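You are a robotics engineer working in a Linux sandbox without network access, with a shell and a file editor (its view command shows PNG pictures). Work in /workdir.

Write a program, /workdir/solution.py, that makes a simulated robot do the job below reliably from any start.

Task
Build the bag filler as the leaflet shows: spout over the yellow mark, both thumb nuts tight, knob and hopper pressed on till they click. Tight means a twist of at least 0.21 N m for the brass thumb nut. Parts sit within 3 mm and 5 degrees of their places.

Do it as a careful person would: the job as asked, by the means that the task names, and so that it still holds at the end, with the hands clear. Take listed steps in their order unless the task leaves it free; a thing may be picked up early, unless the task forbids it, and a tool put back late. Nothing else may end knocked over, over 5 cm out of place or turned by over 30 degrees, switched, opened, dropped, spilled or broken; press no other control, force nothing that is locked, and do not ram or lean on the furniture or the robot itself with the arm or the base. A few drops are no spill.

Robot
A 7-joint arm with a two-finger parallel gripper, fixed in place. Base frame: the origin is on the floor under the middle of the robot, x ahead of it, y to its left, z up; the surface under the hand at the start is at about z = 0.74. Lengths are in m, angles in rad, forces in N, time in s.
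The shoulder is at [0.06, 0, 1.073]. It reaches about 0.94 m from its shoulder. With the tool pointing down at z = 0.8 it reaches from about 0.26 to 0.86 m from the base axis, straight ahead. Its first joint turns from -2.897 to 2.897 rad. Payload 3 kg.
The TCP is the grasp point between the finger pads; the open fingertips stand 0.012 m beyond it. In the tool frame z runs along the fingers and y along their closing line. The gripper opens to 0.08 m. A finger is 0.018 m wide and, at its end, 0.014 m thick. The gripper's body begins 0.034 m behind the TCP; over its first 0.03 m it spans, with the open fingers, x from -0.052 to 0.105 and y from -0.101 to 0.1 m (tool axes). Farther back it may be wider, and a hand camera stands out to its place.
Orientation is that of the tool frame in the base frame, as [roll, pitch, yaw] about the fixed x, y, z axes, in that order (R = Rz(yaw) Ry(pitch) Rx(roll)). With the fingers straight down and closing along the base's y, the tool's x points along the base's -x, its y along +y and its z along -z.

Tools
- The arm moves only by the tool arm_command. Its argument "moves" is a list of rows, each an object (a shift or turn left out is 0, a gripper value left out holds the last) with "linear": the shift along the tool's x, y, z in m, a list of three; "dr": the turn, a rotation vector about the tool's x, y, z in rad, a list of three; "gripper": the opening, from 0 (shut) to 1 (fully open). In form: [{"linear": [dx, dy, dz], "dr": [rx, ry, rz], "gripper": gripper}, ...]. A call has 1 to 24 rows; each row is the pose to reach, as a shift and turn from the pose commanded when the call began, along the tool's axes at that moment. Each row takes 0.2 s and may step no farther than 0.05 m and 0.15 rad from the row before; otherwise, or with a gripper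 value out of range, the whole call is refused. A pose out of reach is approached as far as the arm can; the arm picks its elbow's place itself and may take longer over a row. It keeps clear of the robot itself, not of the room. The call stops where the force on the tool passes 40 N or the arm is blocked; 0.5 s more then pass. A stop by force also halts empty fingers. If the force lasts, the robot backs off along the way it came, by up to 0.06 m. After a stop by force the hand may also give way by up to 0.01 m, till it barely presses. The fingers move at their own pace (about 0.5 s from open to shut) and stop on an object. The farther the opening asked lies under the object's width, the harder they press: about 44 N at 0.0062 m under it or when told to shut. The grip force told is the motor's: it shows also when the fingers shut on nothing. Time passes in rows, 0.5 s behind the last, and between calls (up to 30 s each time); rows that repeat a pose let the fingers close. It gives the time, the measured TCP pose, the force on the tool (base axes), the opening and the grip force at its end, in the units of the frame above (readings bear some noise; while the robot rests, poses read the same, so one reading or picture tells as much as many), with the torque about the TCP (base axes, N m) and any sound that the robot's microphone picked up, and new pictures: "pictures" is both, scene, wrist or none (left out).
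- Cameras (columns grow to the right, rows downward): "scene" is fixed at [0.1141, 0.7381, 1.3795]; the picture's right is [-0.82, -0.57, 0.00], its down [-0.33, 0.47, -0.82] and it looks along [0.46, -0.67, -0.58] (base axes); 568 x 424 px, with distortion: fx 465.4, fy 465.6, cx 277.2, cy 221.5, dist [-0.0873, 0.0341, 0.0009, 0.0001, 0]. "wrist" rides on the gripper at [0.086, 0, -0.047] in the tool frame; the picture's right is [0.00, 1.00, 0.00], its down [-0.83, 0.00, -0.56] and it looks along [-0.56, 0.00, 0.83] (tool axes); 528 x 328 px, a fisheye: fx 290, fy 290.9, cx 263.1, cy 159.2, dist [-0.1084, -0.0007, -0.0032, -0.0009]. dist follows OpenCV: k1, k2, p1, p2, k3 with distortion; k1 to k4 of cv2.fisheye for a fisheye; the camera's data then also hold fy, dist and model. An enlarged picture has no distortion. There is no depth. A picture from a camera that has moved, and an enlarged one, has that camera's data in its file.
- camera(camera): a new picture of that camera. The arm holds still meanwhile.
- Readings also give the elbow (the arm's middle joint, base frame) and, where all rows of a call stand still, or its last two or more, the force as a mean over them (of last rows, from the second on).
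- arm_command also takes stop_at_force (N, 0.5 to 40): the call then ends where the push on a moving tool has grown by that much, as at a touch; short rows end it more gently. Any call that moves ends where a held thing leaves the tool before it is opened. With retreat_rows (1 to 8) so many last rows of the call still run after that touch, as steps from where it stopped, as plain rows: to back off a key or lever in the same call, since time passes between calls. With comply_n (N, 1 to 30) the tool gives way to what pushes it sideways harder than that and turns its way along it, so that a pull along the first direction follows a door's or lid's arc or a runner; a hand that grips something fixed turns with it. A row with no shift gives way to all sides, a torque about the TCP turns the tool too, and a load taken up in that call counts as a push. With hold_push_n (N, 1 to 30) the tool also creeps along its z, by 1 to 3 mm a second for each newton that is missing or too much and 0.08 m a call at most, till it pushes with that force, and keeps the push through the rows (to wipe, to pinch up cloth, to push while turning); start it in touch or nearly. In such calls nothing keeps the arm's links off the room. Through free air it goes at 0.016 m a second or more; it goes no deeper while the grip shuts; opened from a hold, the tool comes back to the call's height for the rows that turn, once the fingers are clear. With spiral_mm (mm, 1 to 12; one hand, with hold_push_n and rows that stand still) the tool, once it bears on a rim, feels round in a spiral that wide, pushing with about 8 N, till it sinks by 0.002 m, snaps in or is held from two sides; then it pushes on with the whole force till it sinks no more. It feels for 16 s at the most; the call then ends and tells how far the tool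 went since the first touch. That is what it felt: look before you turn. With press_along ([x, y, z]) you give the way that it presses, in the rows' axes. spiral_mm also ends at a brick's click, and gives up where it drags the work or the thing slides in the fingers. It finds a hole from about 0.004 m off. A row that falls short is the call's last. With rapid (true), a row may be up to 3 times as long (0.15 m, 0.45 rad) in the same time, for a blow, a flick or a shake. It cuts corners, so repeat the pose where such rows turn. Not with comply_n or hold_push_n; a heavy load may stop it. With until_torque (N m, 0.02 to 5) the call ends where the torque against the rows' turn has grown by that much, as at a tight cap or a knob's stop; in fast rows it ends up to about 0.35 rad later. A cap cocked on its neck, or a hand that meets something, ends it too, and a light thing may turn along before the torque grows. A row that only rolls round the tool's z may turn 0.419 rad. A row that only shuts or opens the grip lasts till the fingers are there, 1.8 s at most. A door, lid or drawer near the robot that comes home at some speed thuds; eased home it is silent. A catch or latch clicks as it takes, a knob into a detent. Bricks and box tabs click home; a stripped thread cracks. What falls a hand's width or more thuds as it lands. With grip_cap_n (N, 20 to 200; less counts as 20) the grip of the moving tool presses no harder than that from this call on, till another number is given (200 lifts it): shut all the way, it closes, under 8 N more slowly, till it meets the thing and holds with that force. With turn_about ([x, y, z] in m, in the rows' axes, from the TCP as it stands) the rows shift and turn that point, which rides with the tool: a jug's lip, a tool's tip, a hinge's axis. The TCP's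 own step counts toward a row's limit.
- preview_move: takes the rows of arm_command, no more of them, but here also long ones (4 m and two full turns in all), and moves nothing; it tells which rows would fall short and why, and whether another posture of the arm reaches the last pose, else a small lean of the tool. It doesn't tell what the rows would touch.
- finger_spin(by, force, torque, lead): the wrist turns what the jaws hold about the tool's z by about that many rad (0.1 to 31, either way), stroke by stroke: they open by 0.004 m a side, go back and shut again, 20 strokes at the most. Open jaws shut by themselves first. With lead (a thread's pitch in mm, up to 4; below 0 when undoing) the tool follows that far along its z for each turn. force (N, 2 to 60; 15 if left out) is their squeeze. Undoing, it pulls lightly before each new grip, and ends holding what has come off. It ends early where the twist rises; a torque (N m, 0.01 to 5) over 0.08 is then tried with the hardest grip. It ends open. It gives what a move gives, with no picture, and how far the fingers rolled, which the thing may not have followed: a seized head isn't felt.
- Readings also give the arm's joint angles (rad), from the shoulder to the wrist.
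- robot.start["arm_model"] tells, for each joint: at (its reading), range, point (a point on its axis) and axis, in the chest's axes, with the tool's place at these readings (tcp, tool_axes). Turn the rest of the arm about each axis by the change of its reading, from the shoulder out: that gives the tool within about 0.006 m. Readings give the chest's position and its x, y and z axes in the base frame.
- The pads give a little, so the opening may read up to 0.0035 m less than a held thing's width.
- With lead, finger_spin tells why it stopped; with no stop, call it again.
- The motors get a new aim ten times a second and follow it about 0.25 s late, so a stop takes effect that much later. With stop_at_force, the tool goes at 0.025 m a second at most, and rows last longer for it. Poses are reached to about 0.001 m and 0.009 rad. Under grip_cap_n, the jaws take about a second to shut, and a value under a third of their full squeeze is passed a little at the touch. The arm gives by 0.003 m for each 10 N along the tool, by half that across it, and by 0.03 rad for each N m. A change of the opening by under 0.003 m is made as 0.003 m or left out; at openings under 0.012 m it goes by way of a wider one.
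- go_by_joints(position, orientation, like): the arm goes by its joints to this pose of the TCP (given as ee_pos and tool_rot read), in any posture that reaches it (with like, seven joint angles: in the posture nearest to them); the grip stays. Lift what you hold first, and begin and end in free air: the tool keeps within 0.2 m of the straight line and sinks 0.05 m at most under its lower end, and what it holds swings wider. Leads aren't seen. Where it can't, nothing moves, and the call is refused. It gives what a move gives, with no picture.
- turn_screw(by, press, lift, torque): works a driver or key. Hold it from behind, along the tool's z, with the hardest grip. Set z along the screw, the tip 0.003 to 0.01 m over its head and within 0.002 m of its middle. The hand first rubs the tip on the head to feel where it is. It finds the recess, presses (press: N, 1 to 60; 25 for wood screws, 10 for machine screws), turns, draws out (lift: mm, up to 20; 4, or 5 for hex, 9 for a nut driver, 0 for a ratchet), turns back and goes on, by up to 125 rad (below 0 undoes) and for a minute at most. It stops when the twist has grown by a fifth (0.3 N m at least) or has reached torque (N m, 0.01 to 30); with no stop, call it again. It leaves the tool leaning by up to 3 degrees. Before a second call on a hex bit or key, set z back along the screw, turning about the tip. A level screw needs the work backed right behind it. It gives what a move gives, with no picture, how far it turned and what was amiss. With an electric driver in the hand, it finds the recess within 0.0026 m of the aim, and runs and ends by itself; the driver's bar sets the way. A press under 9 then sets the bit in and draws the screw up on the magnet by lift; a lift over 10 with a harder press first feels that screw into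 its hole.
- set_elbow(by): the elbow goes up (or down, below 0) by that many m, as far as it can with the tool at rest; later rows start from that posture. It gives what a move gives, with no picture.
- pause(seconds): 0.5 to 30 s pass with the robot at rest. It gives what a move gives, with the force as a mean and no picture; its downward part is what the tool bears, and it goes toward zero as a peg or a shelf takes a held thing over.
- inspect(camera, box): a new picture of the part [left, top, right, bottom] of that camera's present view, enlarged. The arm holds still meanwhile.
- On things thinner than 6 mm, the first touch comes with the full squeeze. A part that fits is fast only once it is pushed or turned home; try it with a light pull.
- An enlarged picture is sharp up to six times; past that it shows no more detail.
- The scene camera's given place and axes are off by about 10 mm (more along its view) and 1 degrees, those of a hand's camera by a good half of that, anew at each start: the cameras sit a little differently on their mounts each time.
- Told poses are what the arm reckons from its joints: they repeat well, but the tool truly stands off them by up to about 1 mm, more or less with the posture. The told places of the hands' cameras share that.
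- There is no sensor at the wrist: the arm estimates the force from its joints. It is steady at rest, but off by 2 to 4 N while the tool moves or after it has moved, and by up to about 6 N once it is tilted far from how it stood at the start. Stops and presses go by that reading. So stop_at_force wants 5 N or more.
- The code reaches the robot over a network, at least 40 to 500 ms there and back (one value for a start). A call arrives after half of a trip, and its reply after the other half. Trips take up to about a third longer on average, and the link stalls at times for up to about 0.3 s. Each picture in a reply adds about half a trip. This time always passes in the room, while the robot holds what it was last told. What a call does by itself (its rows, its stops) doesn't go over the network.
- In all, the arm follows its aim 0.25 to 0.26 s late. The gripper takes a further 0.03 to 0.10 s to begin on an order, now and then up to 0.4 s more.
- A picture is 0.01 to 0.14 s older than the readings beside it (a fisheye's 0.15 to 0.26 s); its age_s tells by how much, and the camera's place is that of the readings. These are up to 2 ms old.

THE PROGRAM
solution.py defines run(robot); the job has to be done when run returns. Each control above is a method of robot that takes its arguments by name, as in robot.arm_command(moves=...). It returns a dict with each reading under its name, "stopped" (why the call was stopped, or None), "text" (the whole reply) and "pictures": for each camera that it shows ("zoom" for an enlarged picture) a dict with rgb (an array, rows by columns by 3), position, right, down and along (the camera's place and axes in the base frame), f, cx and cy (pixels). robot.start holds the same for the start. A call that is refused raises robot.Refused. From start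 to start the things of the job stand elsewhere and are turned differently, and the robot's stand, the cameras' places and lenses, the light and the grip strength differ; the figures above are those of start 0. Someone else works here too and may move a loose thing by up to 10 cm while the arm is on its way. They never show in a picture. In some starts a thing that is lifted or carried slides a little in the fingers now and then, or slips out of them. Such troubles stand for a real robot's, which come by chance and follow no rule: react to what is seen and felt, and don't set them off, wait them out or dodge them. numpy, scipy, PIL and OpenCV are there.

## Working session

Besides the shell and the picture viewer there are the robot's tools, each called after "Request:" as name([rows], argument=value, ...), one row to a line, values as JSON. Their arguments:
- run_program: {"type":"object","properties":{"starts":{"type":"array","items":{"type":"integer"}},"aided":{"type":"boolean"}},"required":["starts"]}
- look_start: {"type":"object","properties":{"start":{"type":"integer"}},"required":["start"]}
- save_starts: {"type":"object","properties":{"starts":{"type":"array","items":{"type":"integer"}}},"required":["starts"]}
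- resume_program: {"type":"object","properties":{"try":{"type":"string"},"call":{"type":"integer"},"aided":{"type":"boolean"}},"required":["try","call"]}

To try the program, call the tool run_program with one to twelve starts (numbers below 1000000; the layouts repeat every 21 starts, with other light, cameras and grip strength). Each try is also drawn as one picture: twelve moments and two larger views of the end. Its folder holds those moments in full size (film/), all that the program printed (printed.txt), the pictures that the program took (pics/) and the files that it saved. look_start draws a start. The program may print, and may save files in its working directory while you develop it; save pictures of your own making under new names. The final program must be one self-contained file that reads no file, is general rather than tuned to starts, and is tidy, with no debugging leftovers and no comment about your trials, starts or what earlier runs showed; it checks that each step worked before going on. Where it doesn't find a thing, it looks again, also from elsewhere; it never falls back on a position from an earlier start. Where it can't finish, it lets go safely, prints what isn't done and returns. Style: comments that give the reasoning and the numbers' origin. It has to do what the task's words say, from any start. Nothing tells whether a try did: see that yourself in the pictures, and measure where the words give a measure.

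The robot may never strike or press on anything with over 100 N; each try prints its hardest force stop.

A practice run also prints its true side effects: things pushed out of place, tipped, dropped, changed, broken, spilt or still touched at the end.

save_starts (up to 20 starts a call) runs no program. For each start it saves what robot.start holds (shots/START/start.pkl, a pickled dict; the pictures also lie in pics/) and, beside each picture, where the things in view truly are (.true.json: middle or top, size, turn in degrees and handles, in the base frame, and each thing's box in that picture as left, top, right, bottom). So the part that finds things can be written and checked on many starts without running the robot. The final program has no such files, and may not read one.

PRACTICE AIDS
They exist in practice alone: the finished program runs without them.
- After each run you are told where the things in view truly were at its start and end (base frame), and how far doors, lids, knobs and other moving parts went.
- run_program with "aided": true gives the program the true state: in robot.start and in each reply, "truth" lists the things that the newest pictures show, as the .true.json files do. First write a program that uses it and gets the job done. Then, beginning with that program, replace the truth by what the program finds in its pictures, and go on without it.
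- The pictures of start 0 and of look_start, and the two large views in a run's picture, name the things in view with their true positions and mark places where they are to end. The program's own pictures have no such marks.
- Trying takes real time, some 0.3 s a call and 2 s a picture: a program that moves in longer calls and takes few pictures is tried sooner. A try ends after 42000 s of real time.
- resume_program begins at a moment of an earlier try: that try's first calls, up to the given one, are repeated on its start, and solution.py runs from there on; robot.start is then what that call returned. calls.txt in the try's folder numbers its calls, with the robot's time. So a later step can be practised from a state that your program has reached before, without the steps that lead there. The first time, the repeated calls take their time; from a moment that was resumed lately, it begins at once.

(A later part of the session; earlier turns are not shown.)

```bash
cd /workdir && cat src/20_vision.py
```

```text
# ---------------------------------------------------------------------------------------------
# Pictures, and fitting a shape to their edges
# ---------------------------------------------------------------------------------------------

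class View:
    """A picture with its lens and the pose of its camera (x right, y down, z along)."""

    DIRECTIONS = 12   # edge directions told apart by the coarse search

    def __init__(self, picture):
        self.rgb = np.asarray(picture["rgb"], np.uint8)
        self.size = np.array(self.rgb.shape[1::-1])
        self.focal = np.array([picture["f"], picture.get("fy", picture["f"])])
        self.centre = np.array([picture["cx"], picture["cy"]])
        self.fisheye = picture.get("model") == "fisheye"   # enlarged pictures have no distortion
        self.dist = np.asarray(picture.get("dist", ()), float)
        axes = np.column_stack([picture["right"], picture["down"], picture["along"]])
        self.told = pose(picture["position"], Rotation.from_matrix(axes).as_matrix())
        self.pose = self.told
        self.usable = np.ones(self.rgb.shape[:2], np.uint8)   # 0 where the hand is in the way
        self._slopes = self._planes = None

    def pixels(self, local):
        """Where points given in the camera's frame show."""
        flat = local[..., :2] / np.maximum(local[..., 2:], 1e-4)
        if self.fisheye:
            radius = np.linalg.norm(flat, axis=-1, keepdims=True) + 1e-9
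            angle = np.arctan(radius)
            flat = flat / radius * angle * np.polyval([*self.dist[::-1], 1], np.minimum(angle, 1.3) ** 2)
        return flat * self.focal + self.centre

    def project(self, points):
        return self.pixels(carry(inv(self.pose), points))

    def shows(self, pixels, border=3):
        inside = np.all((pixels >= border) & (pixels <= self.size - 1 - border), axis=-1)
        column, row = np.moveaxis(np.clip(pixels, 0, self.size - 1).astype(int), -1, 0)
        return inside & (self.usable[row, column] > 0)

    def hull(self, local):
        """The outline, in pixels, of points given in the camera's frame."""
        return cv2.convexHull(np.clip(self.pixels(local), -4000, 4000).astype(np.int32))

    def cropped(self, points):
        """The part of the view round these points."""
        pixels = self.project(points)
        low = np.clip(pixels.min(0) - 12, 0, self.size - 24).astype(int)
        high = np.clip(pixels.max(0) + 12, low + 24, self.size).astype(int)
        part = copy.copy(self)
        part.rgb, part.usable = (image[low[1]:high[1], low[0]:high[0]] for image in (self.rgb, self.usable))
        part.size, part.centre = high - low, self.centre - low
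        return part

    def slopes(self):
        """Gradients of lightness and of two colour differences, as shares of the local lightness.

        Colour counts extra: bare metal mirrors the wood's lightness, and shadows have no colour.
        """
        if self._slopes is None:
            red, green, blue = np.moveaxis(self.rgb.astype(np.float32), -1, 0)
            light = (red + green + blue) / 3
            local = cv2.GaussianBlur(light, (0, 0), 8) + 20
            layers = [cv2.GaussianBlur(layer, (0, 0), blur)
                      for layer, blur in ((light, 1.0), (red - green, 1.4), (green - blue, 1.4))]
            self._slopes = [np.dstack([cv2.Sobel(layer, cv2.CV_32F, *axis) / (8 * local) for layer in layers])
                            for axis in ((1, 0), (0, 1))]
        return self._slopes

    def planes(self):
        """For each direction, how surely (0 to 1) an edge with that normal runs through each pixel."""
        if self._planes is None:
            gx, gy = self.slopes()
            total = (gx * gx + gy * gy).sum(-1) + 1e-12
            strength = np.sqrt(total)
            sure = strength / (strength + FAINT_EDGE) * (strength > FAINT_EDGE / 3) * self.usable
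            self._planes = []
            for angle in np.arange(self.DIRECTIONS) * np.pi / self.DIRECTIONS:
                share = ((gx * np.cos(angle) + gy * np.sin(angle)) ** 2).sum(-1) / total
                self._planes.append((sure * share ** 4).astype(np.float32))
        return self._planes


FAINT_EDGE = 0.02   # change of lightness per pixel at a faint edge; wood grain stays under half of it
SOME_SUPPORT = 0.55   # share of its edges that a thing has to show: true fits have over 0.7, chance ones 0.4
CLEARLY_MORE = 0.12   # support by which a less likely pose has to beat the expected one


def sample(image, pixels):
    pixels = np.asarray(pixels, np.float32)
    grid = pixels if pixels.ndim == 3 else pixels[None]
    values = cv2.remap(image, grid[..., 0], grid[..., 1], cv2.INTER_LINEAR, borderMode=cv2.BORDER_REPLICATE)
    return values if pixels.ndim == 3 else values[0]


def outline(view, shape, place, others=()):
    """The shape's edge points that the view sees, and the edges' normals in the picture."""
    points, directions = shape.edges((inv(place) @ view.pose)[:3, 3])
    pixels = view.project(carry(place, points))
    along = unit(view.project(carry(place, points + directions * 1e-4)) - pixels)
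    seen = view.shows(pixels)
    for other in others:
        seen[seen] = ~other.hides(carry(place, points[seen]), view)
    return points[seen], np.c_[-along[:, 1], along[:, 0]][seen]


def search(views, shape, guess, spread, others, frame):
    """The pose within +-spread (shifts and turns in the frame's axes) that meets most edges.

    The range is halved again and again; cells are rated on edges widened by the cell's size in
    pixels, so the right cell never rates low, and only the best few hundred are kept.
    """
    tracks = []
    for view in views:
        points, normals = outline(view, shape, guess, others)
        if len(points):
            every = len(points) // 120 + 1
            bins = np.rint(np.arctan2(normals[:, 1], normals[:, 0]) / np.pi * View.DIRECTIONS).astype(int)
            tracks.append((view, points[::every], bins[::every] % View.DIRECTIONS))
    if not tracks:
        return guess

    def pixels(view, points, cells):
        local = inv(view.pose) @ frame @ nudge(cells) @ inv(frame) @ guess
        return view.pixels(points @ local[:, :3, :3].transpose(0, 2, 1) + local[:, None, :3, 3])

    probes = np.vstack([np.zeros(6), np.eye(6) * 1e-4])
    gain = np.max([np.abs(p[1:] - p[0]).max(2).mean(1) / 1e-4 for p in (pixels(v, q, probes) for v, q, _ in tracks)], 0)

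    def rate(cells, slack):
        total = np.zeros(len(cells))
        for view, points, bins in tracks:
            kernel = np.ones((2 * int(slack) + 1,) * 2, np.uint8)
            planes = np.array([cv2.dilate(plane, kernel) for plane in view.planes()])
            at = np.clip(np.rint(pixels(view, points, cells)), 0, view.size - 1).astype(int)
            total += planes[bins, at[..., 1], at[..., 0]].sum(1)
        return total

    cells, half = np.zeros((1, 6)), np.array(spread, float)
    while (half * gain).max() > 0.8:
        if len(cells) >= 3000:
            cells = cells[np.argsort(-rate(cells, np.linalg.norm(half * gain) + 0.5))[:400]]
        axis = np.argmax(half * gain)
        half[axis] /= 2
        step = np.eye(6)[axis] * half[axis]
        cells = np.vstack([cells - step, cells + step])
    return frame @ nudge(cells[np.argmax(rate(cells, 1))]) @ inv(frame) @ guess


def nearest_edges(view, pixels, normals, reach):
    """Offset along each normal to the strongest near edge, and how sure that edge is (0 to 1)."""
    offsets = np.arange(-reach - 0.5, reach + 0.51, 0.5)
    line = pixels[:, None] + offsets[:, None] * normals[:, None]
    along = np.c_[normals[:, 1], -normals[:, 0]][:, None]
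    gx, gy = (sum(sample(g, line + side * along) for side in (-1.5, 0, 1.5)) / 3 for g in view.slopes())
    strength = np.linalg.norm(gx * normals[:, None, :1] + gy * normals[:, None, 1:], axis=-1)
    whole = np.sqrt((gx * gx + gy * gy).sum(-1))
    before, here, after = strength[:, :-2], strength[:, 1:-1], strength[:, 2:]
    peaks = here * (here >= before) * (here > after) * (here > 0.85 * whole[:, 1:-1])
    best = np.argmax(peaks * np.exp(-(offsets[1:-1] / reach) ** 2), axis=1)
    rows = np.arange(len(best))
    a, b, c = before[rows, best], here[rows, best], after[rows, best]
    fine = np.clip((a - c) / (2 * np.minimum(a - 2 * b + c, -1e-9)), -0.5, 0.5)
    return offsets[1:-1][best] + 0.5 * fine, np.clip(peaks[rows, best] / FAINT_EDGE * 2 - 0.6, 0, 1)


def refine(views, shape, start, guess, sigma, others, frame):
    """Least-squares fit to the nearest edges, held to the guess within sigma.

    Returns the pose and its support: the share of the shape's visible edges that were found.
    """
    sigma = np.maximum(np.array(sigma, float), 1e-7)
    local = inv(frame) @ guess
    state = as_six(inv(frame) @ start @ inv(local))
    support = 0.0
    for reach in (5, 4, 3, 2.5, 2):
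        probes = frame @ nudge(state + np.vstack([np.zeros(6), np.eye(6) * 1e-5])) @ local
        place = probes[0]
        slopes, errors, sure = [], [], []
        for view in views:
            points, normals = outline(view, shape, place, others)
            if len(points):
                pixels = np.array([view.project(carry(probe, points)) for probe in probes])
                offset, found = nearest_edges(view, pixels[0], normals, reach)
                slopes.append(((pixels[1:] - pixels[0]) * normals).sum(-1).T / 1e-5)
                errors.append(offset)
                sure.append(found)
        if sum(map(len, errors)) < 12:
            return place, 0.0
        slopes, errors, sure = np.vstack(slopes), np.concatenate(errors), np.concatenate(sure)
        step = np.zeros(6)
        for _ in range(4):
            # Neighbouring edge points err alike, so each counts as if it were 2 pixels uncertain.
            weight = sure / (1 + ((errors - slopes @ step) / (0.4 * reach)) ** 2) / 2 ** 2
            step = np.linalg.solve(slopes.T * weight @ slopes + np.diag(sigma ** -2.0),
                                   slopes.T * weight @ errors - state / sigma ** 2)
        state = state + step
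        support = float(np.mean(sure * (np.abs(errors - slopes @ step) < 1.6)))
    return frame @ nudge(state) @ local, support


def fit(views, shape, guess, spread, sigma=None, others=(), frame=None):
    frame = guess if frame is None else frame
    margin = np.linalg.norm(spread[:3]) + np.linalg.norm(spread[3:]) * np.linalg.norm(shape.high - shape.low)
    views = [view.cropped(carry(guess, shape.grown(margin))) for view in views]
    start = search(views, shape, guess, spread, others, frame)
    return refine(views, shape, start, guess, spread if sigma is None else sigma, others, frame)


def spans(x=0.0, y=0.0, z=0.0, roll=0.0, pitch=0.0, yaw=0.0):
    """Ranges for a fit, from mm and degrees."""
    return np.r_[np.array([x, y, z]) * MM, np.radians([roll, pitch, yaw])]


def calibrate(views, base):
    """The true camera pose relative to the told one, and the base's pose, from views of the mark.

    The mark is first fitted in each view alone. Its corners then tie the views together.
    """
    mark = SHAPES["mark"]
    corners = mark.corners[::2]
    sightings = []
    for view in views:
        found, support = fit([view], mark, base @ MARK_ON_BASE, spans(25, 25, 16, yaw=5), spans(25, 25, 16, 3, 3, 5))
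        if support > 0.6:
            sightings.append((view, view.project(carry(found, corners))))
    if len(sightings) < 0.7 * len(views):
        return None

    def solution(x):
        return nudge(x[:6]), base @ level(x[6], x[7], 0, x[8])

    def errors(x):
        mount, place = solution(x)
        # Told poses scatter by about 0.2 mm, so errors are taken in that unit at the mark.
        misses = []
        for view, seen in sightings:
            local = carry(inv(view.told @ mount) @ place @ MARK_ON_BASE, corners)
            misses.append((view.pixels(local) - seen) * local[:, 2:] / view.focal / (0.2 * MM))
        return np.r_[np.ravel(misses), x[:3] / (5 * MM), x[3:6] / 0.015]

    result = least_squares(errors, np.zeros(9), loss="soft_l1", f_scale=2, x_scale=0.01)
    return solution(result.x) if np.median(np.abs(result.fun)) < 4 else None
```

```bash
cd /workdir && cat src/30_survey.py
```

```text
# ---------------------------------------------------------------------------------------------
# The survey: finding things in a set of pictures from above
# ---------------------------------------------------------------------------------------------

# Colours as logarithms of red/green, blue/green and green, less those of the table's wood, which
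# takes out the light's tint and strength; then how far each may stray.
GREY, GREEN = ((-0.1, 0.2, 0.15), (0.1, 0.09, 0.35)), ((-0.8, -0.13, -0.1), (0.25, 0.2, 0.5))
YELLOW = ((0.1, -0.85, 0), (0.15, 0.3, 0.6))

# A part's colour; the height (mm) of its most telling level cut and the bore in that cut; and how
# far (degrees) its axis leans in each way that it comes to rest, as follows from its outline.
# Parts are sought in this order, the large ones first.
Look = namedtuple("Look", "colour spread cut bore leans", defaults=[0, 0, (0,)])
LOOKS = {
    "table": Look((0, 0, 0), (0.08, 0.1, 0.4)),
    "leaflet": Look((-0.09, 0.19, 0.2), (0.08, 0.09, 0.45)),
    "mark": Look(*YELLOW),
    "bed": Look((-0.09, 0.19, 0.5), (0.1, 0.1, 0.25), 9.5),
    "top plate": Look((-0.15, 0.28, -0.45), (0.1, 0.11, 0.25), 9.5),
    "slide": Look(*GREEN, 19),
    "hopper": Look((-0.07, 0.16, 0.1), (0.1, 0.08, 0.3), 77.5, 0, (0, 63, 180)),
    "lid": Look(*GREEN, 9.5),
    "spout": Look(*GREY, 39.4, 16, (0, 82, 180)),
    "nut": Look(*YELLOW, 15.5, 4, (0, 90, 180)),
    "knob": Look((0.95, 0.1, -0.8), (0.3, 0.25, 0.5), 21, 0, (0, 78)),
    "long sleeve": Look(*GREY, 94.5, 4.5, (0, 90)),
    "short sleeve": Look((-0.1, 0.2, -1.0), (0.2, 0.22, 0.35), 26.5, 0, (0, 90)),
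}
PLATES = ("bed", "top plate", "slide")
LEDGES = {"base": BASE_TOP, "bed": 10 * MM, "slide": 26 * MM, "top plate": 10 * MM}   # where parts can land
PEG_BOARD = 8 * MM
FARTHEST = 0.92   # from the shoulder's axis; nothing beyond it could be picked up


def log_colour(rgb):
    red, green, blue = np.moveaxis(np.log(rgb + np.float32(4)), -1, 0)
    return np.stack([red - green, blue - green, green], -1)


def wood_colour(views):
    """The median of all wood-like pixels: yellowish, unlike floor, walls and parts."""
    colours = np.vstack([log_colour(view.rgb[::6, ::6]).reshape(-1, 3) for view in views])
    return np.median(colours[(np.abs(colours[:, 0] - 0.09) < 0.13) & (np.abs(colours[:, 1] + 0.3) < 0.17)], axis=0)


def doubled(gx, gy):
    """Gradients with their angles doubled, so that an edge counts the same from both sides."""
    return np.dstack([gx * gx - gy * gy, 2 * gx * gy])


def rest(kind, lean, ground):
    """The part's pose on a ground of this height, leaning by so many degrees, its middle over the origin."""
    shape = SHAPES[kind]
    place = turn(y=np.radians(lean)) @ shift(*-shape.middle)
    return lifted(place, ground - carry(place, shape.cloud)[:, 2].min())


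class Survey:
    """Lays the views over each other on level planes: only what lies in a plane coincides there."""

    CELL = 2 * MM

    def __init__(self, views):
        self.views = views
        self.wood = wood_colour(views)
        reach = np.vstack([self.footprint(view, TABLE) for view in views]).clip([-0.2, -1.05], 1.1)
        self.origin = reach.min(0)
        self.size = (np.ptp(reach, axis=0) / self.CELL).astype(int)
        self.places = self.origin + np.dstack(np.meshgrid(*map(np.arange, self.size))) * self.CELL
        # Bare table has nothing but wood within 30 mm; parts are sought within the outline of it.
        wood = cv2.blur(self.evidence("table", TABLE)[0], (5, 5)) > 0.4
        self.bare = self.places[ndimage.distance_transform_edt(np.pad(wood, 1))[1:-1, 1:-1] * self.CELL > 30 * MM][::5]
        self.on_table = self.within(self.bare, 70 * MM) & (np.linalg.norm(self.places - SHOULDER[:2], axis=-1) < FARTHEST)

    def within(self, points, margin):
        """The cells within the outline of these points and a margin round it."""
        hull = cv2.convexHull(np.int32((points[:, :2] - self.origin) / self.CELL))
        outside = cv2.fillConvexPoly(np.ones(self.size[::-1], np.uint8), hull, 0)
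        return ndimage.distance_transform_edt(outside) * self.CELL <= margin

    @staticmethod
    def footprint(view, z):
        """The view's corners on a plane, cut off where the sight gets too flat to be of use."""
        corners = (np.array([[0, 0], [1, 0], [1, 1], [0, 1]]) * view.size - view.centre) / view.focal
        rays = np.c_[corners, np.ones(4)] @ view.pose[:3, :3].T
        return view.pose[:2, 3] + rays[:, :2] * (view.pose[2, 3] - z) / np.maximum(-rays[:, 2:], 0.55)

    def layers(self, images, z, known=()):
        """For each view: a window of the grid, its image laid on the plane there, and where it sees.

        Known things that reach up to the plane hide it, or could be taken for what is sought.
        """
        pieces = [carry(thing.pose, cloud) for thing in known for cloud in thing.shape.clouds.values()]
        pieces = [piece for piece in pieces if piece[:, 2].max() > z - 3 * MM]
        for view, image in zip(self.views, images):
            cells = (self.footprint(view, z) - self.origin) / self.CELL
            low, high = (np.clip(c, 0, self.size).astype(int) for c in (cells.min(0), cells.max(0)))
            if np.any(high <= low):
                continue
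            usable = view.usable.copy()
            for piece in pieces:
                if view.shows(view.project(piece)).any():
                    cv2.fillConvexPoly(usable, view.hull(carry(inv(view.pose), piece)), 0)
            corner = self.origin + low * self.CELL
            plane = np.array([[self.CELL, 0, corner[0]], [0, self.CELL, corner[1]], [0, 0, z], [0, 0, 1]])
            lens = np.array([[view.focal[0], 0, view.centre[0]], [0, view.focal[1], view.centre[1]], [0, 0, 1]])
            laid, seen = (cv2.warpPerspective(source, lens @ (inv(view.pose) @ plane)[:3], tuple(high - low),
                                              flags=cv2.WARP_INVERSE_MAP | mode, borderMode=border)
                          for source, mode, border in ((image, cv2.INTER_LINEAR, cv2.BORDER_REPLICATE),
                                                       (usable, cv2.INTER_NEAREST, cv2.BORDER_CONSTANT)))
            yield np.s_[low[1]:high[1], low[0]:high[0]], laid, seen.astype(np.float32)

    def evidence(self, kind, z, known=()):
        """On a plane: the mean likeness (0 to 1) to a thing's colour, and the mean direction of edges."""
        look = LOOKS[kind]
        images = (cv2.GaussianBlur(log_colour(view.rgb), (0, 0), 1) for view in self.views)
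        total = np.zeros((*self.size[::-1], 4), np.float32)
        for window, laid, seen in self.layers(images, z, known):
            off = (laid - np.float32(self.wood + look.colour)) / np.float32(look.spread)
            edges = sum(doubled(*(cv2.Sobel(laid[..., k], cv2.CV_32F, *axis) / 8 for axis in ((1, 0), (0, 1))))
                        for k in (1, 2))
            edges /= np.hypot(edges[..., :1], edges[..., 1:]) + 0.03 ** 2
            total[window] += np.dstack([np.exp(-0.5 * (off ** 2).sum(-1)), edges, np.ones_like(seen)]) * seen[..., None]
        return np.moveaxis(total[..., :3] / (total[..., 3:] + 0.2), -1, 0)

    def kernel_points(self, radius, z):
        steps = np.arange(-int(radius / self.CELL), int(radius / self.CELL) + 1) * self.CELL
        return np.stack(np.meshgrid(steps, steps, z), -1)[:, :, 0]

    def peaks(self, trials, count, spacing):
        """The best poses and their scores, from pairs of a pose and a map of its score in each cell."""
        best, which = np.full(self.size[::-1], -1, np.float32), np.zeros(self.size[::-1], int)
        poses = []
        for place, scores in trials:
            which[scores > best] = len(poses)
            best = np.maximum(best, scores)
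            poses.append(place)
        for _ in range(count):
            row, column = np.unravel_index(np.argmax(best), best.shape)
            yield shift(*self.places[row, column]) @ poses[which[row, column]], float(best[row, column])
            cv2.circle(best, (int(column), int(row)), int(spacing / self.CELL), -1, -1)

    def candidates(self, kind, rests, count, area, known=()):
        """The likeliest poses in the area of a part that rests in one of these ways, with their scores."""
        shape, look = SHAPES[kind], LOOKS[kind]

        def trials(resting):
            on_end = abs(resting[2, 2]) > 0.9
            is_round = kind not in (*PLATES, "mark")
            z = carry(resting, [0, 0, look.cut * MM] if on_end else shape.middle)[2]
            colour, *edges = self.evidence(kind, z, known)
            points = self.kernel_points(np.linalg.norm(shape.high - shape.low) / 2 + 16 * MM, z)
            for yaw in [0] if is_round and on_end else np.radians(np.arange(0, 360, 15 if is_round else 6)):
                place = turn(z=yaw) @ resting
                local = carry(inv(place), points)
                inside = shape.holds(local, 0.2 * MM)
                grown = ndimage.distance_transform_edt(~inside)
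                around = (grown > 1.2) & (grown < 4)
                inside &= np.hypot(local[..., 0], local[..., 1]) >= look.bore * MM * on_end
                score = cv2.filter2D(colour, -1, inside / inside.sum() - 0.6 * around / around.sum())
                if is_round:
                    rim = doubled(*np.gradient(ndimage.gaussian_filter(inside * 1.0, 0.7))[::-1])
                    rim /= np.hypot(rim[..., 0], rim[..., 1]).sum()
                    score = 0.6 * (score + sum(cv2.filter2D(edges[k], -1, rim[..., k]) for k in (0, 1)))
                yield place, np.where(area, score, -1)

        return self.peaks(itertools.chain(*map(trials, rests)), count, 0.8 * (shape.high - shape.low)[1])

    def best_views(self, point, count, others=()):
        """The views with a free sight of the point that look down on it most steeply."""
        views = [view for view in self.views if view.shows(view.project(point), 12)
                 and not any(other.hides(point[None], view)[0] for other in others)]
        return sorted(views, key=lambda view: unit(point - view.pose[:3, 3])[2])[:count]

    def leaflets(self):
        """Finds the leaflets, A3 boards that lean back by 30 degrees, by their feet: wood before, paper behind.

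        No part is sought there afterwards, for the drawings look much like parts.
        """
        paper = self.evidence("leaflet", TABLE)[0] - self.evidence("table", TABLE)[0]

        def trial(yaw):
            x, y, _ = np.moveaxis(carry(turn(z=-yaw), self.kernel_points(0.25, 0)), -1, 0)
            behind = (abs(x) < 0.21) & (y > 0) & (y < 0.12)
            before = (abs(x) < 0.24) & (abs(y) < 0.03) & ~behind
            score = cv2.filter2D(paper, -1, behind / behind.sum() - before / before.sum(), borderType=cv2.BORDER_CONSTANT)
            faces_robot = (self.places - SHOULDER[:2]) @ [-np.sin(yaw), np.cos(yaw)] > 0.4
            return level(0, 0, TABLE + 4 * MM, yaw), np.where(faces_robot, score, -1)

        boards = []
        for foot, _ in self.peaks(map(trial, np.radians(np.arange(0, 360, 3))), 6, 0.24):
            place, support = fit(self.best_views(carry(foot, [0, 0.015, 0.026]), 4), SHAPES["leaflet"], foot @ turn(x=np.pi / 3),
                                 spans(25, 20, 0, 1, 0, 4), spans(25, 20, 2, 1, 0, 4), frame=foot)
            # The table's own edge looks much like such a foot, but lies 30 mm outside the bare part.
            if support > 0.85 and np.any(self.within(self.bare, 0) & self.within(place[None, :3, 3], 15 * MM)):
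                boards.append(Thing("leaflet", place))
                self.on_table &= ~self.within(boards[-1].points(), 0)
        return boards

    def surfaces(self):
        """Points on all that stands up and has edges or print: where the views agree best along a sight."""
        images = []
        for view in self.views:
            light = log_colour(view.rgb)
            light = light[..., 2] - 0.5 * light[..., 1]
            images.append(cv2.GaussianBlur(light, (0, 0), 1.5) - cv2.GaussianBlur(light, (0, 0), 5))
        sights, best, depth = [], [], []
        for view in self.views:
            pixels = np.dstack(np.meshgrid(*(np.arange(2, n, 4) for n in view.size)))
            rays = np.dstack([(pixels - view.centre) / view.focal, np.ones(pixels.shape[:2])]) @ view.pose[:3, :3].T
            sights.append(rays / np.minimum(rays[..., 2:], -0.01))
            best.append(np.where(view.shows(pixels), 0.0, np.inf))
            depth.append(np.zeros(pixels.shape[:2]))
        for z in TABLE + np.arange(-4, 200, 4) * MM:
            sums, squares, count = np.zeros((3, *self.size[::-1]), np.float32)
            for window, laid, seen in self.layers(images, z):
                sums[window] += laid * seen
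                squares[window] += laid * laid * seen
                count[window] += seen
            # The mean correlation of all pairs of views; the 0.006 is about the pictures' grain.
            shared, whole = (cv2.blur(a, (5, 5)) for a in (sums * sums - squares, (count - 1) * (squares + count * 0.006 ** 2)))
            agreement = shared / (whole + 1e-9) * (1 - 0.5 / np.maximum(count, 1))
            # Wood grain along the camera's way agrees at any height, so the table gets a head start.
            agreement += 0.25 * (abs(z - TABLE) < 5 * MM) * (agreement > 0.4)
            for view, sight, top, found in zip(self.views, sights, best, depth):
                cells = (view.pose[:2, 3] + sight[..., :2] * (z - view.pose[2, 3]) - self.origin) / self.CELL
                value = sample(agreement, cells)
                found[value > top] = z
                np.maximum(top, value, out=top)
        clouds = [(view.pose[:3, 3] + sight * (found - view.pose[2, 3])[..., None])[(top > 0.6) & (found > 0)]
                  for view, sight, top, found in zip(self.views, sights, best, depth)]
        points = np.vstack(clouds)
        witnesses = sum(np.isfinite(cKDTree(cloud).query(points, distance_upper_bound=4 * MM)[0]) for cloud in clouds if len(cloud))
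        points = points[(witnesses >= 3) & (points[:, 2] > TABLE + 6 * MM)]
        return points[np.unique(np.rint(points / (5 * MM)), axis=0, return_index=True)[1]]

    def clutter(self, known):
        """The points of surfaces that are on nothing known and are no lone strays."""
        points = self.surfaces()
        points = points[cKDTree(np.vstack([thing.points() for thing in known])).query(points)[0] > 15 * MM]
        return points[cKDTree(points).query(points, 6)[0][:, -1] < 10 * MM]


def grounded(part, others):
    """The pose, set on what the part must rest on: the views tell its height only to 2 mm."""
    foot = part.foot()
    plumb = np.c_[np.tile(part.middle()[:2], (40, 1)), foot + np.arange(-20, 20) * 0.25 * MM]
    filled = np.any([other.shape.holds(carry(inv(other.pose), plumb)) for other in others] + [plumb[:, 2] < 0], axis=0)
    grounds = list(plumb[1:][filled[:-1] & ~filled[1:], 2]) or [TABLE, TABLE + PEG_BOARD]
    change = min(np.array(grounds) - foot, key=abs)
    return lifted(part.pose, change if change > -6 * MM else 0)


def overlaps(thing, others):
    core = 0.7 * thing.points() + 0.3 * thing.middle()
    return any(other.shape.holds(carry(inv(other.pose), core)).mean() > 0.2 for other in others)


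def find_base(survey, built):
    """The base by its yellow mark, which fits both ways round; None if it isn't seen.

    Only one view is used, since views disagree by some 10 mm before the camera is calibrated.
    """
    tries = [(None, SOME_SUPPORT)]
    for mark, _ in survey.candidates("mark", [shift(z=TABLE + BASE_TOP)], 3, survey.on_table):
        for view, flip in itertools.product(survey.best_views(mark[:3, 3], 2), (0, np.pi)):
            guess = mark @ turn(z=flip) @ inv(MARK_ON_BASE)
            others = [Thing(thing.kind, guess @ inv(built[0].pose) @ thing.pose) for thing in built[1:]]
            tries.append(fit([view], SHAPES["base"], guess, spans(12, 12, yaw=8), spans(12, 12, 6, 1, 1, 8), others))
    place = max(tries, key=lambda pair: pair[1])[0]
    return place if place is None else level(*place[:2, 3], TABLE, yaw_of(place))


def fit_part(survey, part, known, tilt=0):
    """Fits a part at about its pose to the best views of it, and returns the support."""
    others = [thing for thing in known if apart(thing.pose, part.pose) < 0.25]
    top = np.r_[part.middle()[:2], part.points()[:, 2].max()]
    turns = 6 if part.kind in PLATES else 15 if abs(part.pose[2, 2]) < 0.9 else 0
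    reach = 12 if part.kind == "hopper" and part.lean() > 45 else 6   # no level cut of it stands out
    part.pose, support = fit(survey.best_views(top, 4, others), part.shape, part.pose,
                             spans(reach, reach, 7, tilt, tilt, turns), others=others, frame=shift(*part.middle()))
    part.pose = grounded(part, others)
    return support


def find_parts(survey, kind, count, known, built, penalty):
    """Up to so many parts of a kind, sought first as they are laid out, then as they may have fallen.

    Colour score and edge support add up to 1.3 or more for true parts, mostly less for others.
    """
    leans, low = LOOKS[kind].leans, (TABLE, TABLE + 10 * MM)   # the latter on a plate or the peg board
    stages = [([0], low[:1] if kind in PLATES else low, survey.on_table),
              ([0], low[1:], survey.on_table) if kind in PLATES else (leans[1:], low, survey.on_table)]
    stages += [(leans, [thing.pose[2, 3] + LEDGES[thing.kind]], survey.within(thing.points(), 10 * MM))
               for thing in built if thing.kind in LEDGES]
    found, parts = [], []
    for stage, (leans, grounds, area) in enumerate(stages):
        for lean in leans:
            rests = [rest(kind, lean, ground) for ground in grounds]
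            for place, score in survey.candidates(kind, rests, count + (8 if stage == 1 else 4), area, known):
                # These show so little of which end is which that only the edges can tell.
                for flip in (0, np.pi) if kind == "bed" or (45 < lean < 135 and "sleeve" not in kind) else (0,):
                    middle = shift(*carry(place, SHAPES[kind].middle))
                    part = Thing(kind, middle @ turn(z=flip) @ inv(middle) @ place)
                    support = fit_part(survey, part, known)
                    DBG.append((kind, stage, lean, part, score, support))  # DEV
                    if support > 0.4 and score > 0.1:
                        found.append((score - penalty(part), support, part))
        parts, ranks = [], []
        for score, support, part in sorted(found, key=lambda entry: -entry[0] - entry[1])[:3 * count + 3]:
            if len(parts) < count and not overlaps(part, known + parts):
                # It may lie with one end on something.
                tilted = Thing(kind, part.pose)
                if support < 0.8 and (rival := fit_part(survey, tilted, known, 12)) > support + CLEARLY_MORE:
                    part, support = tilted, rival
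                if support > SOME_SUPPORT and score + support > 0.8:
                    parts.append(part)
                    ranks.append(score + support)
        if len(parts) == count and min(ranks) > 1.3:
            break
    RANKS.update(zip(parts, ranks))  # DEV
    return parts
```

```bash
cd /workdir && cat src/40_arm.py src/50_plan.py
```

```text
# ---------------------------------------------------------------------------------------------
# The arm
# ---------------------------------------------------------------------------------------------

# Link lengths, as they follow from the joint axes in robot.start["arm_model"].
SHOULDER = np.array([0.06, 0, 1.073])
UPPER_ARM, FOREARM, WRIST_OFFSET, HAND_LENGTH = 0.3266, 0.3928, 0.088, 0.207
FOREARM_BEND = 0.211       # joint 5's axis dips this much under the line from elbow to wrist
FULL_STRETCH = 0.714       # shoulder to wrist, with the elbow still a little bent
EASY_STRETCH = 0.695       # on the way, where the elbow may not be at its best place
LAST_JOINT = (-0.785, 2.862)   # middle and half width of joint 7's range
FULL_OPENING = 80 * MM
GUARD = 8                  # N that end a guarded move; the reading is off by up to 4 N on the way

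Posture = namedtuple("Posture", "stretch joint6 joint7 links")


def posture(tool):
    """About how the arm stands, its elbow up; links are the middles of balls round the wrist."""
    along = tool[:3, 2]
    hub = tool[:3, 3] - HAND_LENGTH * along
    outward = unit((hub - SHOULDER) * [1, 1, 0])
    offset = unit(outward - (outward @ along) * along)
    wrist = hub - WRIST_OFFSET * offset
    stretch = np.linalg.norm(wrist - SHOULDER)
    cosine = (FOREARM ** 2 + stretch ** 2 - UPPER_ARM ** 2) / (2 * FOREARM * stretch)
    rise = np.arcsin((wrist - SHOULDER)[2] / stretch) - np.arccos(min(cosine, 1)) - FOREARM_BEND
    forearm = outward * np.cos(rise) + [0, 0, np.sin(rise)]
    left = np.cross(offset, along)
    joint7 = np.arctan2(tool[:3, 1] @ offset, -tool[:3, 0] @ offset)
    # The forearm joins the wrist from the left, where it stands out by 0.13 m.
    links = [hub, wrist - 0.01 * left, wrist + 0.035 * left, wrist + 0.08 * left, wrist + 0.06 * left - 0.1 * forearm]
    return Posture(stretch, np.arctan2(forearm @ offset, forearm @ along),
                   LAST_JOINT[0] + wrap(joint7 - LAST_JOINT[0]), np.array(links))


def reachable(tool, stretch=FULL_STRETCH):
    """The margins on the joints' ranges leave room for the arm's own choice of elbow."""
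    arm = posture(tool)
    return (0.24 < arm.stretch < stretch and -0.3 < arm.joint6 < 2.8
            and abs(arm.joint7 - LAST_JOINT[0]) < LAST_JOINT[1] - 0.2)


def azimuth(position):
    return np.arctan2(position[1], position[0] - SHOULDER[0])


def around(radius, angle, z, pitch=0.0, twist=0.0):
    """A hand pose by its distance and azimuth from the shoulder."""
    return hand_pose((SHOULDER[0] + radius * np.cos(angle), radius * np.sin(angle), z), angle - twist, pitch)


def drawn_in(tool, stretch=EASY_STRETCH):
    """The pose, moved towards the shoulder if the arm would be overstretched."""
    while posture(tool).stretch > stretch:
        tool = shift(*-2 * MM * unit((tool[:3, 3] - SHOULDER) * [1, 1, 0])) @ tool
    return tool


def swing(start, end, step):
    """The way between two hand poses, laid on the floor: round the shoulder, with joint 7 turning evenly."""
    a, b = (np.array([apart(tool, pose(SHOULDER)), azimuth(tool[:3, 3]), posture(tool).joint7, pitch_of(tool)])
            for tool in (start, end))
    length = np.hypot(b[0] - a[0], max(a[0], b[0]) * (b[1] - a[1]))
    count = int(max(length / step, np.hypot(b[1] - b[2] - a[1] + a[2], b[3] - a[3]) / 0.13)) + 2
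    return [around(radius, angle, 0, pitch, np.arctan2(np.sin(joint7) * np.cos(pitch), np.cos(joint7)))
            for radius, angle, joint7, pitch in np.linspace(a, b, count)]


def finger_boxes(opening):
    """The finger on the +y side, tip and root, as (low, high) in the tool's frame."""
    return np.array([[(-9, 0, -6), (9, 16, 12)], [(-11, 0, -34), (11, 28, -6)]]) * MM + [0, opening / 2, 0]


# The gripper's body; the narrow camera and the box opposite it; the flange with its handle.
BODY_BOXES = np.array([[(-32, -101, -160), (32, 101, -34)], [(-52, -22, -160), (105, 22, -34)],
                       [(-65, -101, -200), (65, 101, -100)]]) * MM
LINK_RADIUS = 0.056


def box_corners(boxes):
    """Corners of the boxes and of their mirror images across the closing line's middle."""
    corners = np.array([c for low, high in boxes for c in itertools.product(*zip(low, high))])
    return np.vstack([corners, corners * [1, -1, 1]])


def gap(tool, boxes, points):
    """Least distance from the points to the boxes and their mirror images; below 0 inside."""
    if not len(points):
        return np.inf
    local = carry(inv(tool), points)
    local[:, 1] = np.abs(local[:, 1])
    beyond = np.maximum(boxes[:, None, 0] - local, local - boxes[:, None, 1])
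    return (np.linalg.norm(np.maximum(beyond, 0), axis=-1) + np.minimum(beyond.max(-1), 0)).min()


def body_gap(tool, points):
    """Room round the gripper's body, the camera and the wrist, the table included."""
    links = posture(tool).links
    return min(gap(tool, BODY_BOXES, points), carry(tool, box_corners(BODY_BOXES))[:, 2].min() - TABLE,
               np.linalg.norm(points - links[:, None], axis=-1).min(initial=np.inf) - LINK_RADIUS,
               links[:, 2].min() - TABLE - LINK_RADIUS)


class Arm:
    """Moves, grips and takes pictures. `pose` is measured; `aim` is what rows are relative to."""

    def __init__(self, robot):
        self.robot = robot
        self.clicked = False
        self.note(robot.start)
        self.aim = self.pose
        self.lens = View(robot.start["pictures"]["wrist"])
        self.told_mount = inv(self.pose) @ self.lens.told
        self.mount_error = np.eye(4)

    @property
    def mount(self):
        return self.told_mount @ self.mount_error

    def note(self, reply):
        self.reply = reply
        self.pose = pose(reply["ee_pos"], Rotation.from_euler("xyz", reply["tool_rot"]).as_matrix())
        self.width = reply["width"]
        heard = reply["text"].partition("heard:")[2].partition("\n")[0]
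        self.clicked |= "snap" in heard or "click" in heard

    def follow(self, poses, still=0, **options):
        """Runs through the poses, then stands still for some rows. False if the arm stopped early."""
        poses = poses + poses[-1:] * still
        for first in range(0, len(poses), 21):
            batch = poses[first:first + 21]
            rows = [as_six(inv(self.aim) @ target).tolist() for target in batch]
            self.note(self.robot.arm_command(moves=[{"linear": row[:3], "dr": row[3:]} for row in rows], **options))
            if self.reply["stopped"] or "out of reach" in self.reply["text"]:
                self.aim = self.pose
                return False
            self.aim = batch[-1]
        return True

    def move(self, target, step=0.045, still=0, **options):
        return self.follow(line(self.aim, target, step), still, **options)

    def probe(self, target, step):
        """A move that ends at a touch. The reading also jumps in free air, so a stop is tried twice."""
        return any(self.move(target, step, still=1, stop_at_force=GUARD) for _ in range(2))

    def spiral(self):
        """From a touch on a rim, feels round for the hole and sinks into it."""
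        down = (self.pose[:3, :3].T @ [0, 0, -1]).tolist()
        self.note(self.robot.arm_command(moves=[{}] * 3, hold_push_n=GUARD, spiral_mm=4, press_along=down))
        self.aim = self.pose

    def roll(self, angle, step, opening=None, **options):
        """Sets the opening, then turns about the tool's z along the rods' thread. False if stopped."""
        angles = np.linspace(0, angle, int(abs(angle) / step) + 2)
        rows = [{"linear": [0, 0, THREAD_PITCH * a / (2 * np.pi)], "dr": [0, 0, a]} for a in angles.tolist()]
        if opening is not None:
            rows[0]["gripper"] = opening / FULL_OPENING
        self.note(self.robot.arm_command(moves=rows, **options))
        self.aim = self.pose if self.reply["stopped"] else self.aim @ pose(rows[-1]["linear"]) @ turn(z=angle)
        return not self.reply["stopped"]

    def settle(self, target):
        """In free air: takes out what the joints' friction left over, about 0.5 mm and 4 mrad."""
        for _ in range(3):
            error = as_six(inv(self.pose) @ target)
            if np.linalg.norm(error[:3]) < 0.35 * MM and np.linalg.norm(error[3:]) < 0.003:
                break
            self.aim = self.pose
            self.move(target, still=1)
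        self.aim = target

    def untwist(self):
        """Brings the elbow back into the plane of shoulder and hand. Only for high up in free air."""
        joints = np.array(self.reply["joint angles"])
        joints[[0, 2, 4]] = azimuth(self.pose[:3, 3]), 0, 0
        self.note(self.robot.go_by_joints(position=self.reply["ee_pos"], orientation=self.reply["tool_rot"],
                                          like=joints.tolist()))
        self.aim = self.pose

    def fingers(self, opening, **options):
        row = {"gripper": float(np.clip(opening / FULL_OPENING, 0, 1))}
        self.note(self.robot.arm_command(moves=[row] * 2, **options))

    def view_from(self, tool, view=None):
        """The view as the calibrated camera has it at this tool pose, the fingers masked out."""
        if view is None:
            view = self.lens
            view.told = tool @ self.told_mount
        view.pose = view.told @ self.mount_error
        view.usable[:] = 1
        boxes = finger_boxes(self.width) + np.array([[-2], [2]]) * MM
        for corners in box_corners(boxes).reshape(-1, 8, 3):
            cv2.fillConvexPoly(view.usable, view.hull(carry(inv(self.mount), corners)), 0)
        return view

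    def box_round(self, points):
        """The part of the picture with these points. Enlarged past four times, edges only get softer."""
        pixels = np.clip(self.view_from(self.pose).project(points), 0, self.lens.size)
        half = np.maximum((pixels.max(0) - pixels.min(0)) / 2, 66)
        middle = np.clip((pixels.max(0) + pixels.min(0)) / 2, half, self.lens.size - half)
        return np.r_[middle - half, middle + half].astype(int).tolist()

    def picture(self, box):
        view = View(self.robot.inspect(camera="wrist", box=box)["pictures"]["zoom"])
        return self.view_from(self.pose, view)

# ---------------------------------------------------------------------------------------------
# Choosing a grasp that suits both ends of a move
# ---------------------------------------------------------------------------------------------

# Width between the pads; the place for the TCP in the part's frame (mm); the range of the tool's
# pitch and its other turns from fingers down (degrees); the best first. The fingertips reach 12 mm
# farther. Parts that go on beside a rod's tip are gripped high, so that the palm stays over the
# tip. The hopper is wider than the jaws and is pinched by its wall. At a pinch the slide is taken
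# by its tab, and a lying sleeve by its ends. The steep pitches are for parts that have fallen over.
Grip = namedtuple("Grip", "width x y z pitches yaw roll", defaults=[(0, 75), 0, 0])
FROM_ABOVE, SLANTING, FROM_BELOW = (0, 35), (35, 75), (105, 180)
ALONG_PLATE = (0, -20, 20, -35, 35, -50, 50, -65, 65)
GRIPS = {
    "long sleeve": [Grip(20, 0, 0, 93, FROM_ABOVE), Grip(20, 0, 0, 68, SLANTING), Grip(20, 0, 0, 48, (75, 90))],
    "short sleeve": [Grip(20, 0, 0, 27), Grip(20, 0, 0, 22), Grip(20, 0, 0, 13.5, (75, 90)), Grip(27, 0, 0, 13.5, roll=90)],
    "bed": [Grip(56, x, 0, 13.5) for x in ALONG_PLATE],
    "top plate": [Grip(52, x, 0, 13.5) for x in ALONG_PLATE],
    "spout": [Grip(41, 0, 0, 46.5, FROM_ABOVE), Grip(33, 0, 0, 18, (35, 105)), Grip(32, 0, 0, 10, FROM_BELOW)],
    "slide": [Grip(44, -8, 0, 27), Grip(44, -30, 0, 27), Grip(27, 25.5, -42, 22, yaw=90)],
    "nut": [Grip(29.5, 0, 0, 17), Grip(29.5, 0, 0, 10.5, (75, 105)), Grip(29.5, 0, 0, 0, FROM_BELOW)],
    "knob": [Grip(27, 0, 0, 23, (0, 105))],
    "hopper": [Grip(3, 0, 43.5, 73), Grip(3, 0, -43.5, 73), Grip(48, 0, 0, 6, FROM_BELOW)],
    "lid": [Grip(24, 0, 0, 27)],
}
LEAST_ROOM = 2.5 * MM      # twice the error of a measured place
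AMPLE_ROOM = 15 * MM
PLAY = 5 * MM              # between each pad and the part on the way down

# The jaws come down `aside` of the grasp, and may feel a width that is `slack` off the expected one.
Pick = namedtuple("Pick", "cost tool grasp width opening aside slack", defaults=[0.0, 3.5 * MM])
Plan = namedtuple("Plan", "cost pick place drop")


def symmetries(kind):
    """The turns of a part that leave it as it is."""
    count = {"bed": 1, "slide": 1, "top plate": 2}.get(kind, 24)
    return [turn(z=angle) for angle in np.arange(count) * 2 * np.pi / count]


def grasps(kind, askew):
    """Tool poses in the part's frame, with how awkward each is and its width; the plainest first.

    Jaws that stand askew to the part may tip it a little. That does for setting it aside.
    """
    found = [(abs(pitch) / 20 + abs(roll) / 6 + 0.15 * rank + (grip.yaw + grip.roll) / 90, grip.width * MM,
              hand_pose(np.array(grip[1:4]) * MM, np.radians(grip.yaw + flip)) @ turn(x=np.radians(grip.roll))
              @ turn(y=np.radians(pitch)) @ turn(x=np.radians(roll)))
             for rank, grip in enumerate(GRIPS[kind])
             for flip in ((0, 180) if kind in PLATES else (0,))
             for pitch in range(-175, 181, 5) if grip.pitches[0] <= abs(pitch) <= grip.pitches[1]
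             for roll in ((0, -8, 8, -16, 16) if askew and abs(pitch) < 30 else (0,))]
    return sorted(found, key=lambda entry: entry[0])


def strain(tool, opening, obstacles, floor=TABLE):
    """How tight a hand pose is, 0 with ample room all round; and the least room.

    The floor is what a part rests on; the fingertips are kept off it by other means.
    """
    body, fingers = body_gap(tool, obstacles), gap(tool, finger_boxes(opening), obstacles[obstacles[:, 2] > floor + MM])
    arm = posture(tool)
    cost = (2 * max(0, 1 - body / AMPLE_ROOM) ** 2 + max(0, 1 - fingers / (AMPLE_ROOM / 2)) ** 2
            + 0.02 * (arm.joint7 - LAST_JOINT[0]) ** 2 + max(0, arm.stretch - 0.68) * 10)
    return cost, min(body, fingers)


def pick_strain(tool, opening, obstacles, floor):
    """A slanting hand needs more room on its way in and out than where it stands."""
    cost, room = strain(tool, opening, obstacles, floor)
    if tool[2, 2] > -0.98 and room > 0:
        way = [backed_off(tool, 20 * MM), backed_off(tool, 45 * MM), lifted(tool, 45 * MM), lifted(tool, 90 * MM)]
        room = min(room, *(strain(passed, opening, obstacles)[1] for passed in way))
    return cost, room


def lowest_tip(tool, opening):
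    return carry(tool, box_corners(finger_boxes(opening)))[:, 2].min()


def best_pick(part, grasp, width, obstacles, least_room):
    """Where room is short the jaws open less, or come down off the middle of a plate and draw it in."""
    options, own, foot = [], part.points(), part.foot()
    approaches = [(PLAY, 0), (PLAY / 2, 0)] + [(7 * MM, way * 4.5 * MM) for way in (-1, 1) if part.kind in PLATES]
    ends = [np.eye(4), shift(z=part.shape.height) @ turn(y=np.pi)] if "sleeve" in part.kind else [np.eye(4)]
    for place in (part.pose @ end @ spin for end in ends for spin in symmetries(part.kind)):
        square = place @ grasp
        slope = square[2, 1]   # of the closing line
        if abs(slope) > 0.3 or square[2, 2] > -0.6:
            continue
        for play, aside in approaches:
            # A leaning fingertip's corner reaches lower, so the pads go higher up the part; but
            # past 7 mm the higher pad has too little of it.
            opening, upward = width + 2 * play, unit(np.array([0, 0, 1]) - slope * square[:3, 1])
            raised = max(0, foot + 1.5 * MM - lowest_tip(square, opening)) / upward[2]
            closed = shift(*raised * upward) @ square
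            tool = closed @ shift(y=aside)
            if raised + abs(slope) * width / 2 > 7 * MM or not reachable(tool) or gap(tool, BODY_BOXES, own) < LEAST_ROOM:
                continue
            cost, room = pick_strain(tool, opening, obstacles, foot)
            if room >= least_room:
                cost += 0.5 * (play != PLAY) + 2 * abs(slope)
                options.append(Pick(cost, tool, inv(place) @ closed, width, opening, aside))
                if room > 2 * LEAST_ROOM:
                    break
    return min(options, key=lambda pick: pick.cost, default=None)


def rough_pick(part, obstacles, least_room):
    """A grip from whichever side has room, the narrower the better; None if there is none.

    The jaws may turn the part, so this only does for getting it out into the open.
    """
    options, own, foot = [], part.points(), part.foot()
    size = part.shape.high - part.shape.low
    off_middle = 0.3 * size * (size > 1.5 * np.median(size))   # long parts can also be taken near an end
    for share, yaw, pitch, rise in itertools.product((0, -1, 1) if off_middle.any() else (0,), np.arange(0, 360, 15),
                                                     (0, -15, 15, -25, 30, 45), (0, 7 * MM)):
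        tool = hand_pose(carry(part.pose, part.shape.middle + share * off_middle), *np.radians([yaw, pitch]))
        tool = lifted(tool, max(rise, foot + 1.5 * MM - lowest_tip(tool, 0)))
        local = carry(inv(tool), own)
        between = local[np.abs(local[:, 0]) < 12 * MM, 1]
        tool, width = tool @ shift(y=(between.min() + between.max()) / 2), np.ptp(between)
        opening = width + 1.5 * PLAY
        if opening < FULL_OPENING and reachable(tool) and gap(tool, BODY_BOXES, own) > LEAST_ROOM:
            cost, room = pick_strain(tool, opening, obstacles, foot)
            if room >= least_room:
                cost += (width + rise) / 0.02 + abs(pitch) / 30 + abs(share)
                options.append(Pick(cost, tool, inv(part.pose) @ tool, width, opening, slack=0.7 * width))
    return min(options, key=lambda pick: pick.cost, default=None)


def best_place(kind, pick, goal, obstacles, most_drop):
    """Where the hand finds no room at the seat, it lets go higher and the part slides home."""
    options = []
    for same in symmetries(kind):
        tool, drop = goal @ same @ pick.grasp, 0.0
        while drop <= most_drop and reachable(lifted(tool, drop)) and lowest_tip(tool, pick.width) > TABLE:
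            cost, room = strain(lifted(tool, drop), pick.width + PLAY, obstacles)
            if room >= LEAST_ROOM:
                options.append(Plan(pick.cost + cost + drop / 0.02, pick, tool, drop))
                break
            drop += LEAST_ROOM - room + 0.5 * MM
    return min(options, key=lambda plan: plan.cost, default=None)


def plan_move(part, goal, at_part, at_goal, least_room, most_drop=0.0, askew=False):
    """The easiest way to take the part to the goal in one grasp, or None."""
    best, enough = None, np.inf
    for awkward, width, grasp in grasps(part.kind, askew):
        if awkward >= enough:
            break
        pick = best_pick(part, grasp, width, at_part, least_room)
        plan = pick and best_place(part.kind, pick._replace(cost=pick.cost + awkward), goal, at_goal, most_drop)
        if plan and not (best and best.cost <= plan.cost):
            best, enough = plan, min(plan.cost, awkward + 1.5)
    return best


# The leaflet's steps (heights in mm). A part meets its host `entry` above its seat there. It may be
# let go as high above it as the first of `drops` that leaves the hand room: the spout's thin flange
# can wedge in its hole after a longer fall. Screwing or pressing then takes a part `sink` deeper.
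Step = namedtuple("Step", "kind host seat entry sink drops")
STEPS = [Step(kind, host, shift(x, y, z * MM), entry * MM, sink * MM, drops)
         for kind, host, x, y, z, entry, sink, *drops in (
    ("long sleeve", "base", -ROD_X, 0, 14, 160, 0, 50),
    ("long sleeve", "base", ROD_X, 0, 14, 160, 0, 50),
    ("bed", "base", 0, 0, 109, 65, 0, 26),
    ("spout", "bed", MARK_X, 0, -31.5, 41, 0, 13, 18, 27),
    ("short sleeve", "base", -ROD_X, 0, 119, 55, 0, 20),
    ("short sleeve", "base", ROD_X, 0, 119, 55, 0, 20),
    ("slide", "bed", 0, 0, 10, 6, 0, 2),
    ("top plate", "base", 0, 0, 146, 28, 0, 0),
    ("nut", "base", -ROD_X, 0, 163, 11, 7, 3),
    ("nut", "base", ROD_X, 0, 163, 11, 7, 3),
    ("knob", "slide", *PIN, 20, 12, 2, 3),
    ("hopper", "top plate", 0, 0, 1.5, 8.5, 1.5, 0),
    ("lid", "hopper", 0, 0, 71.5, 6, 0, 0))]
```

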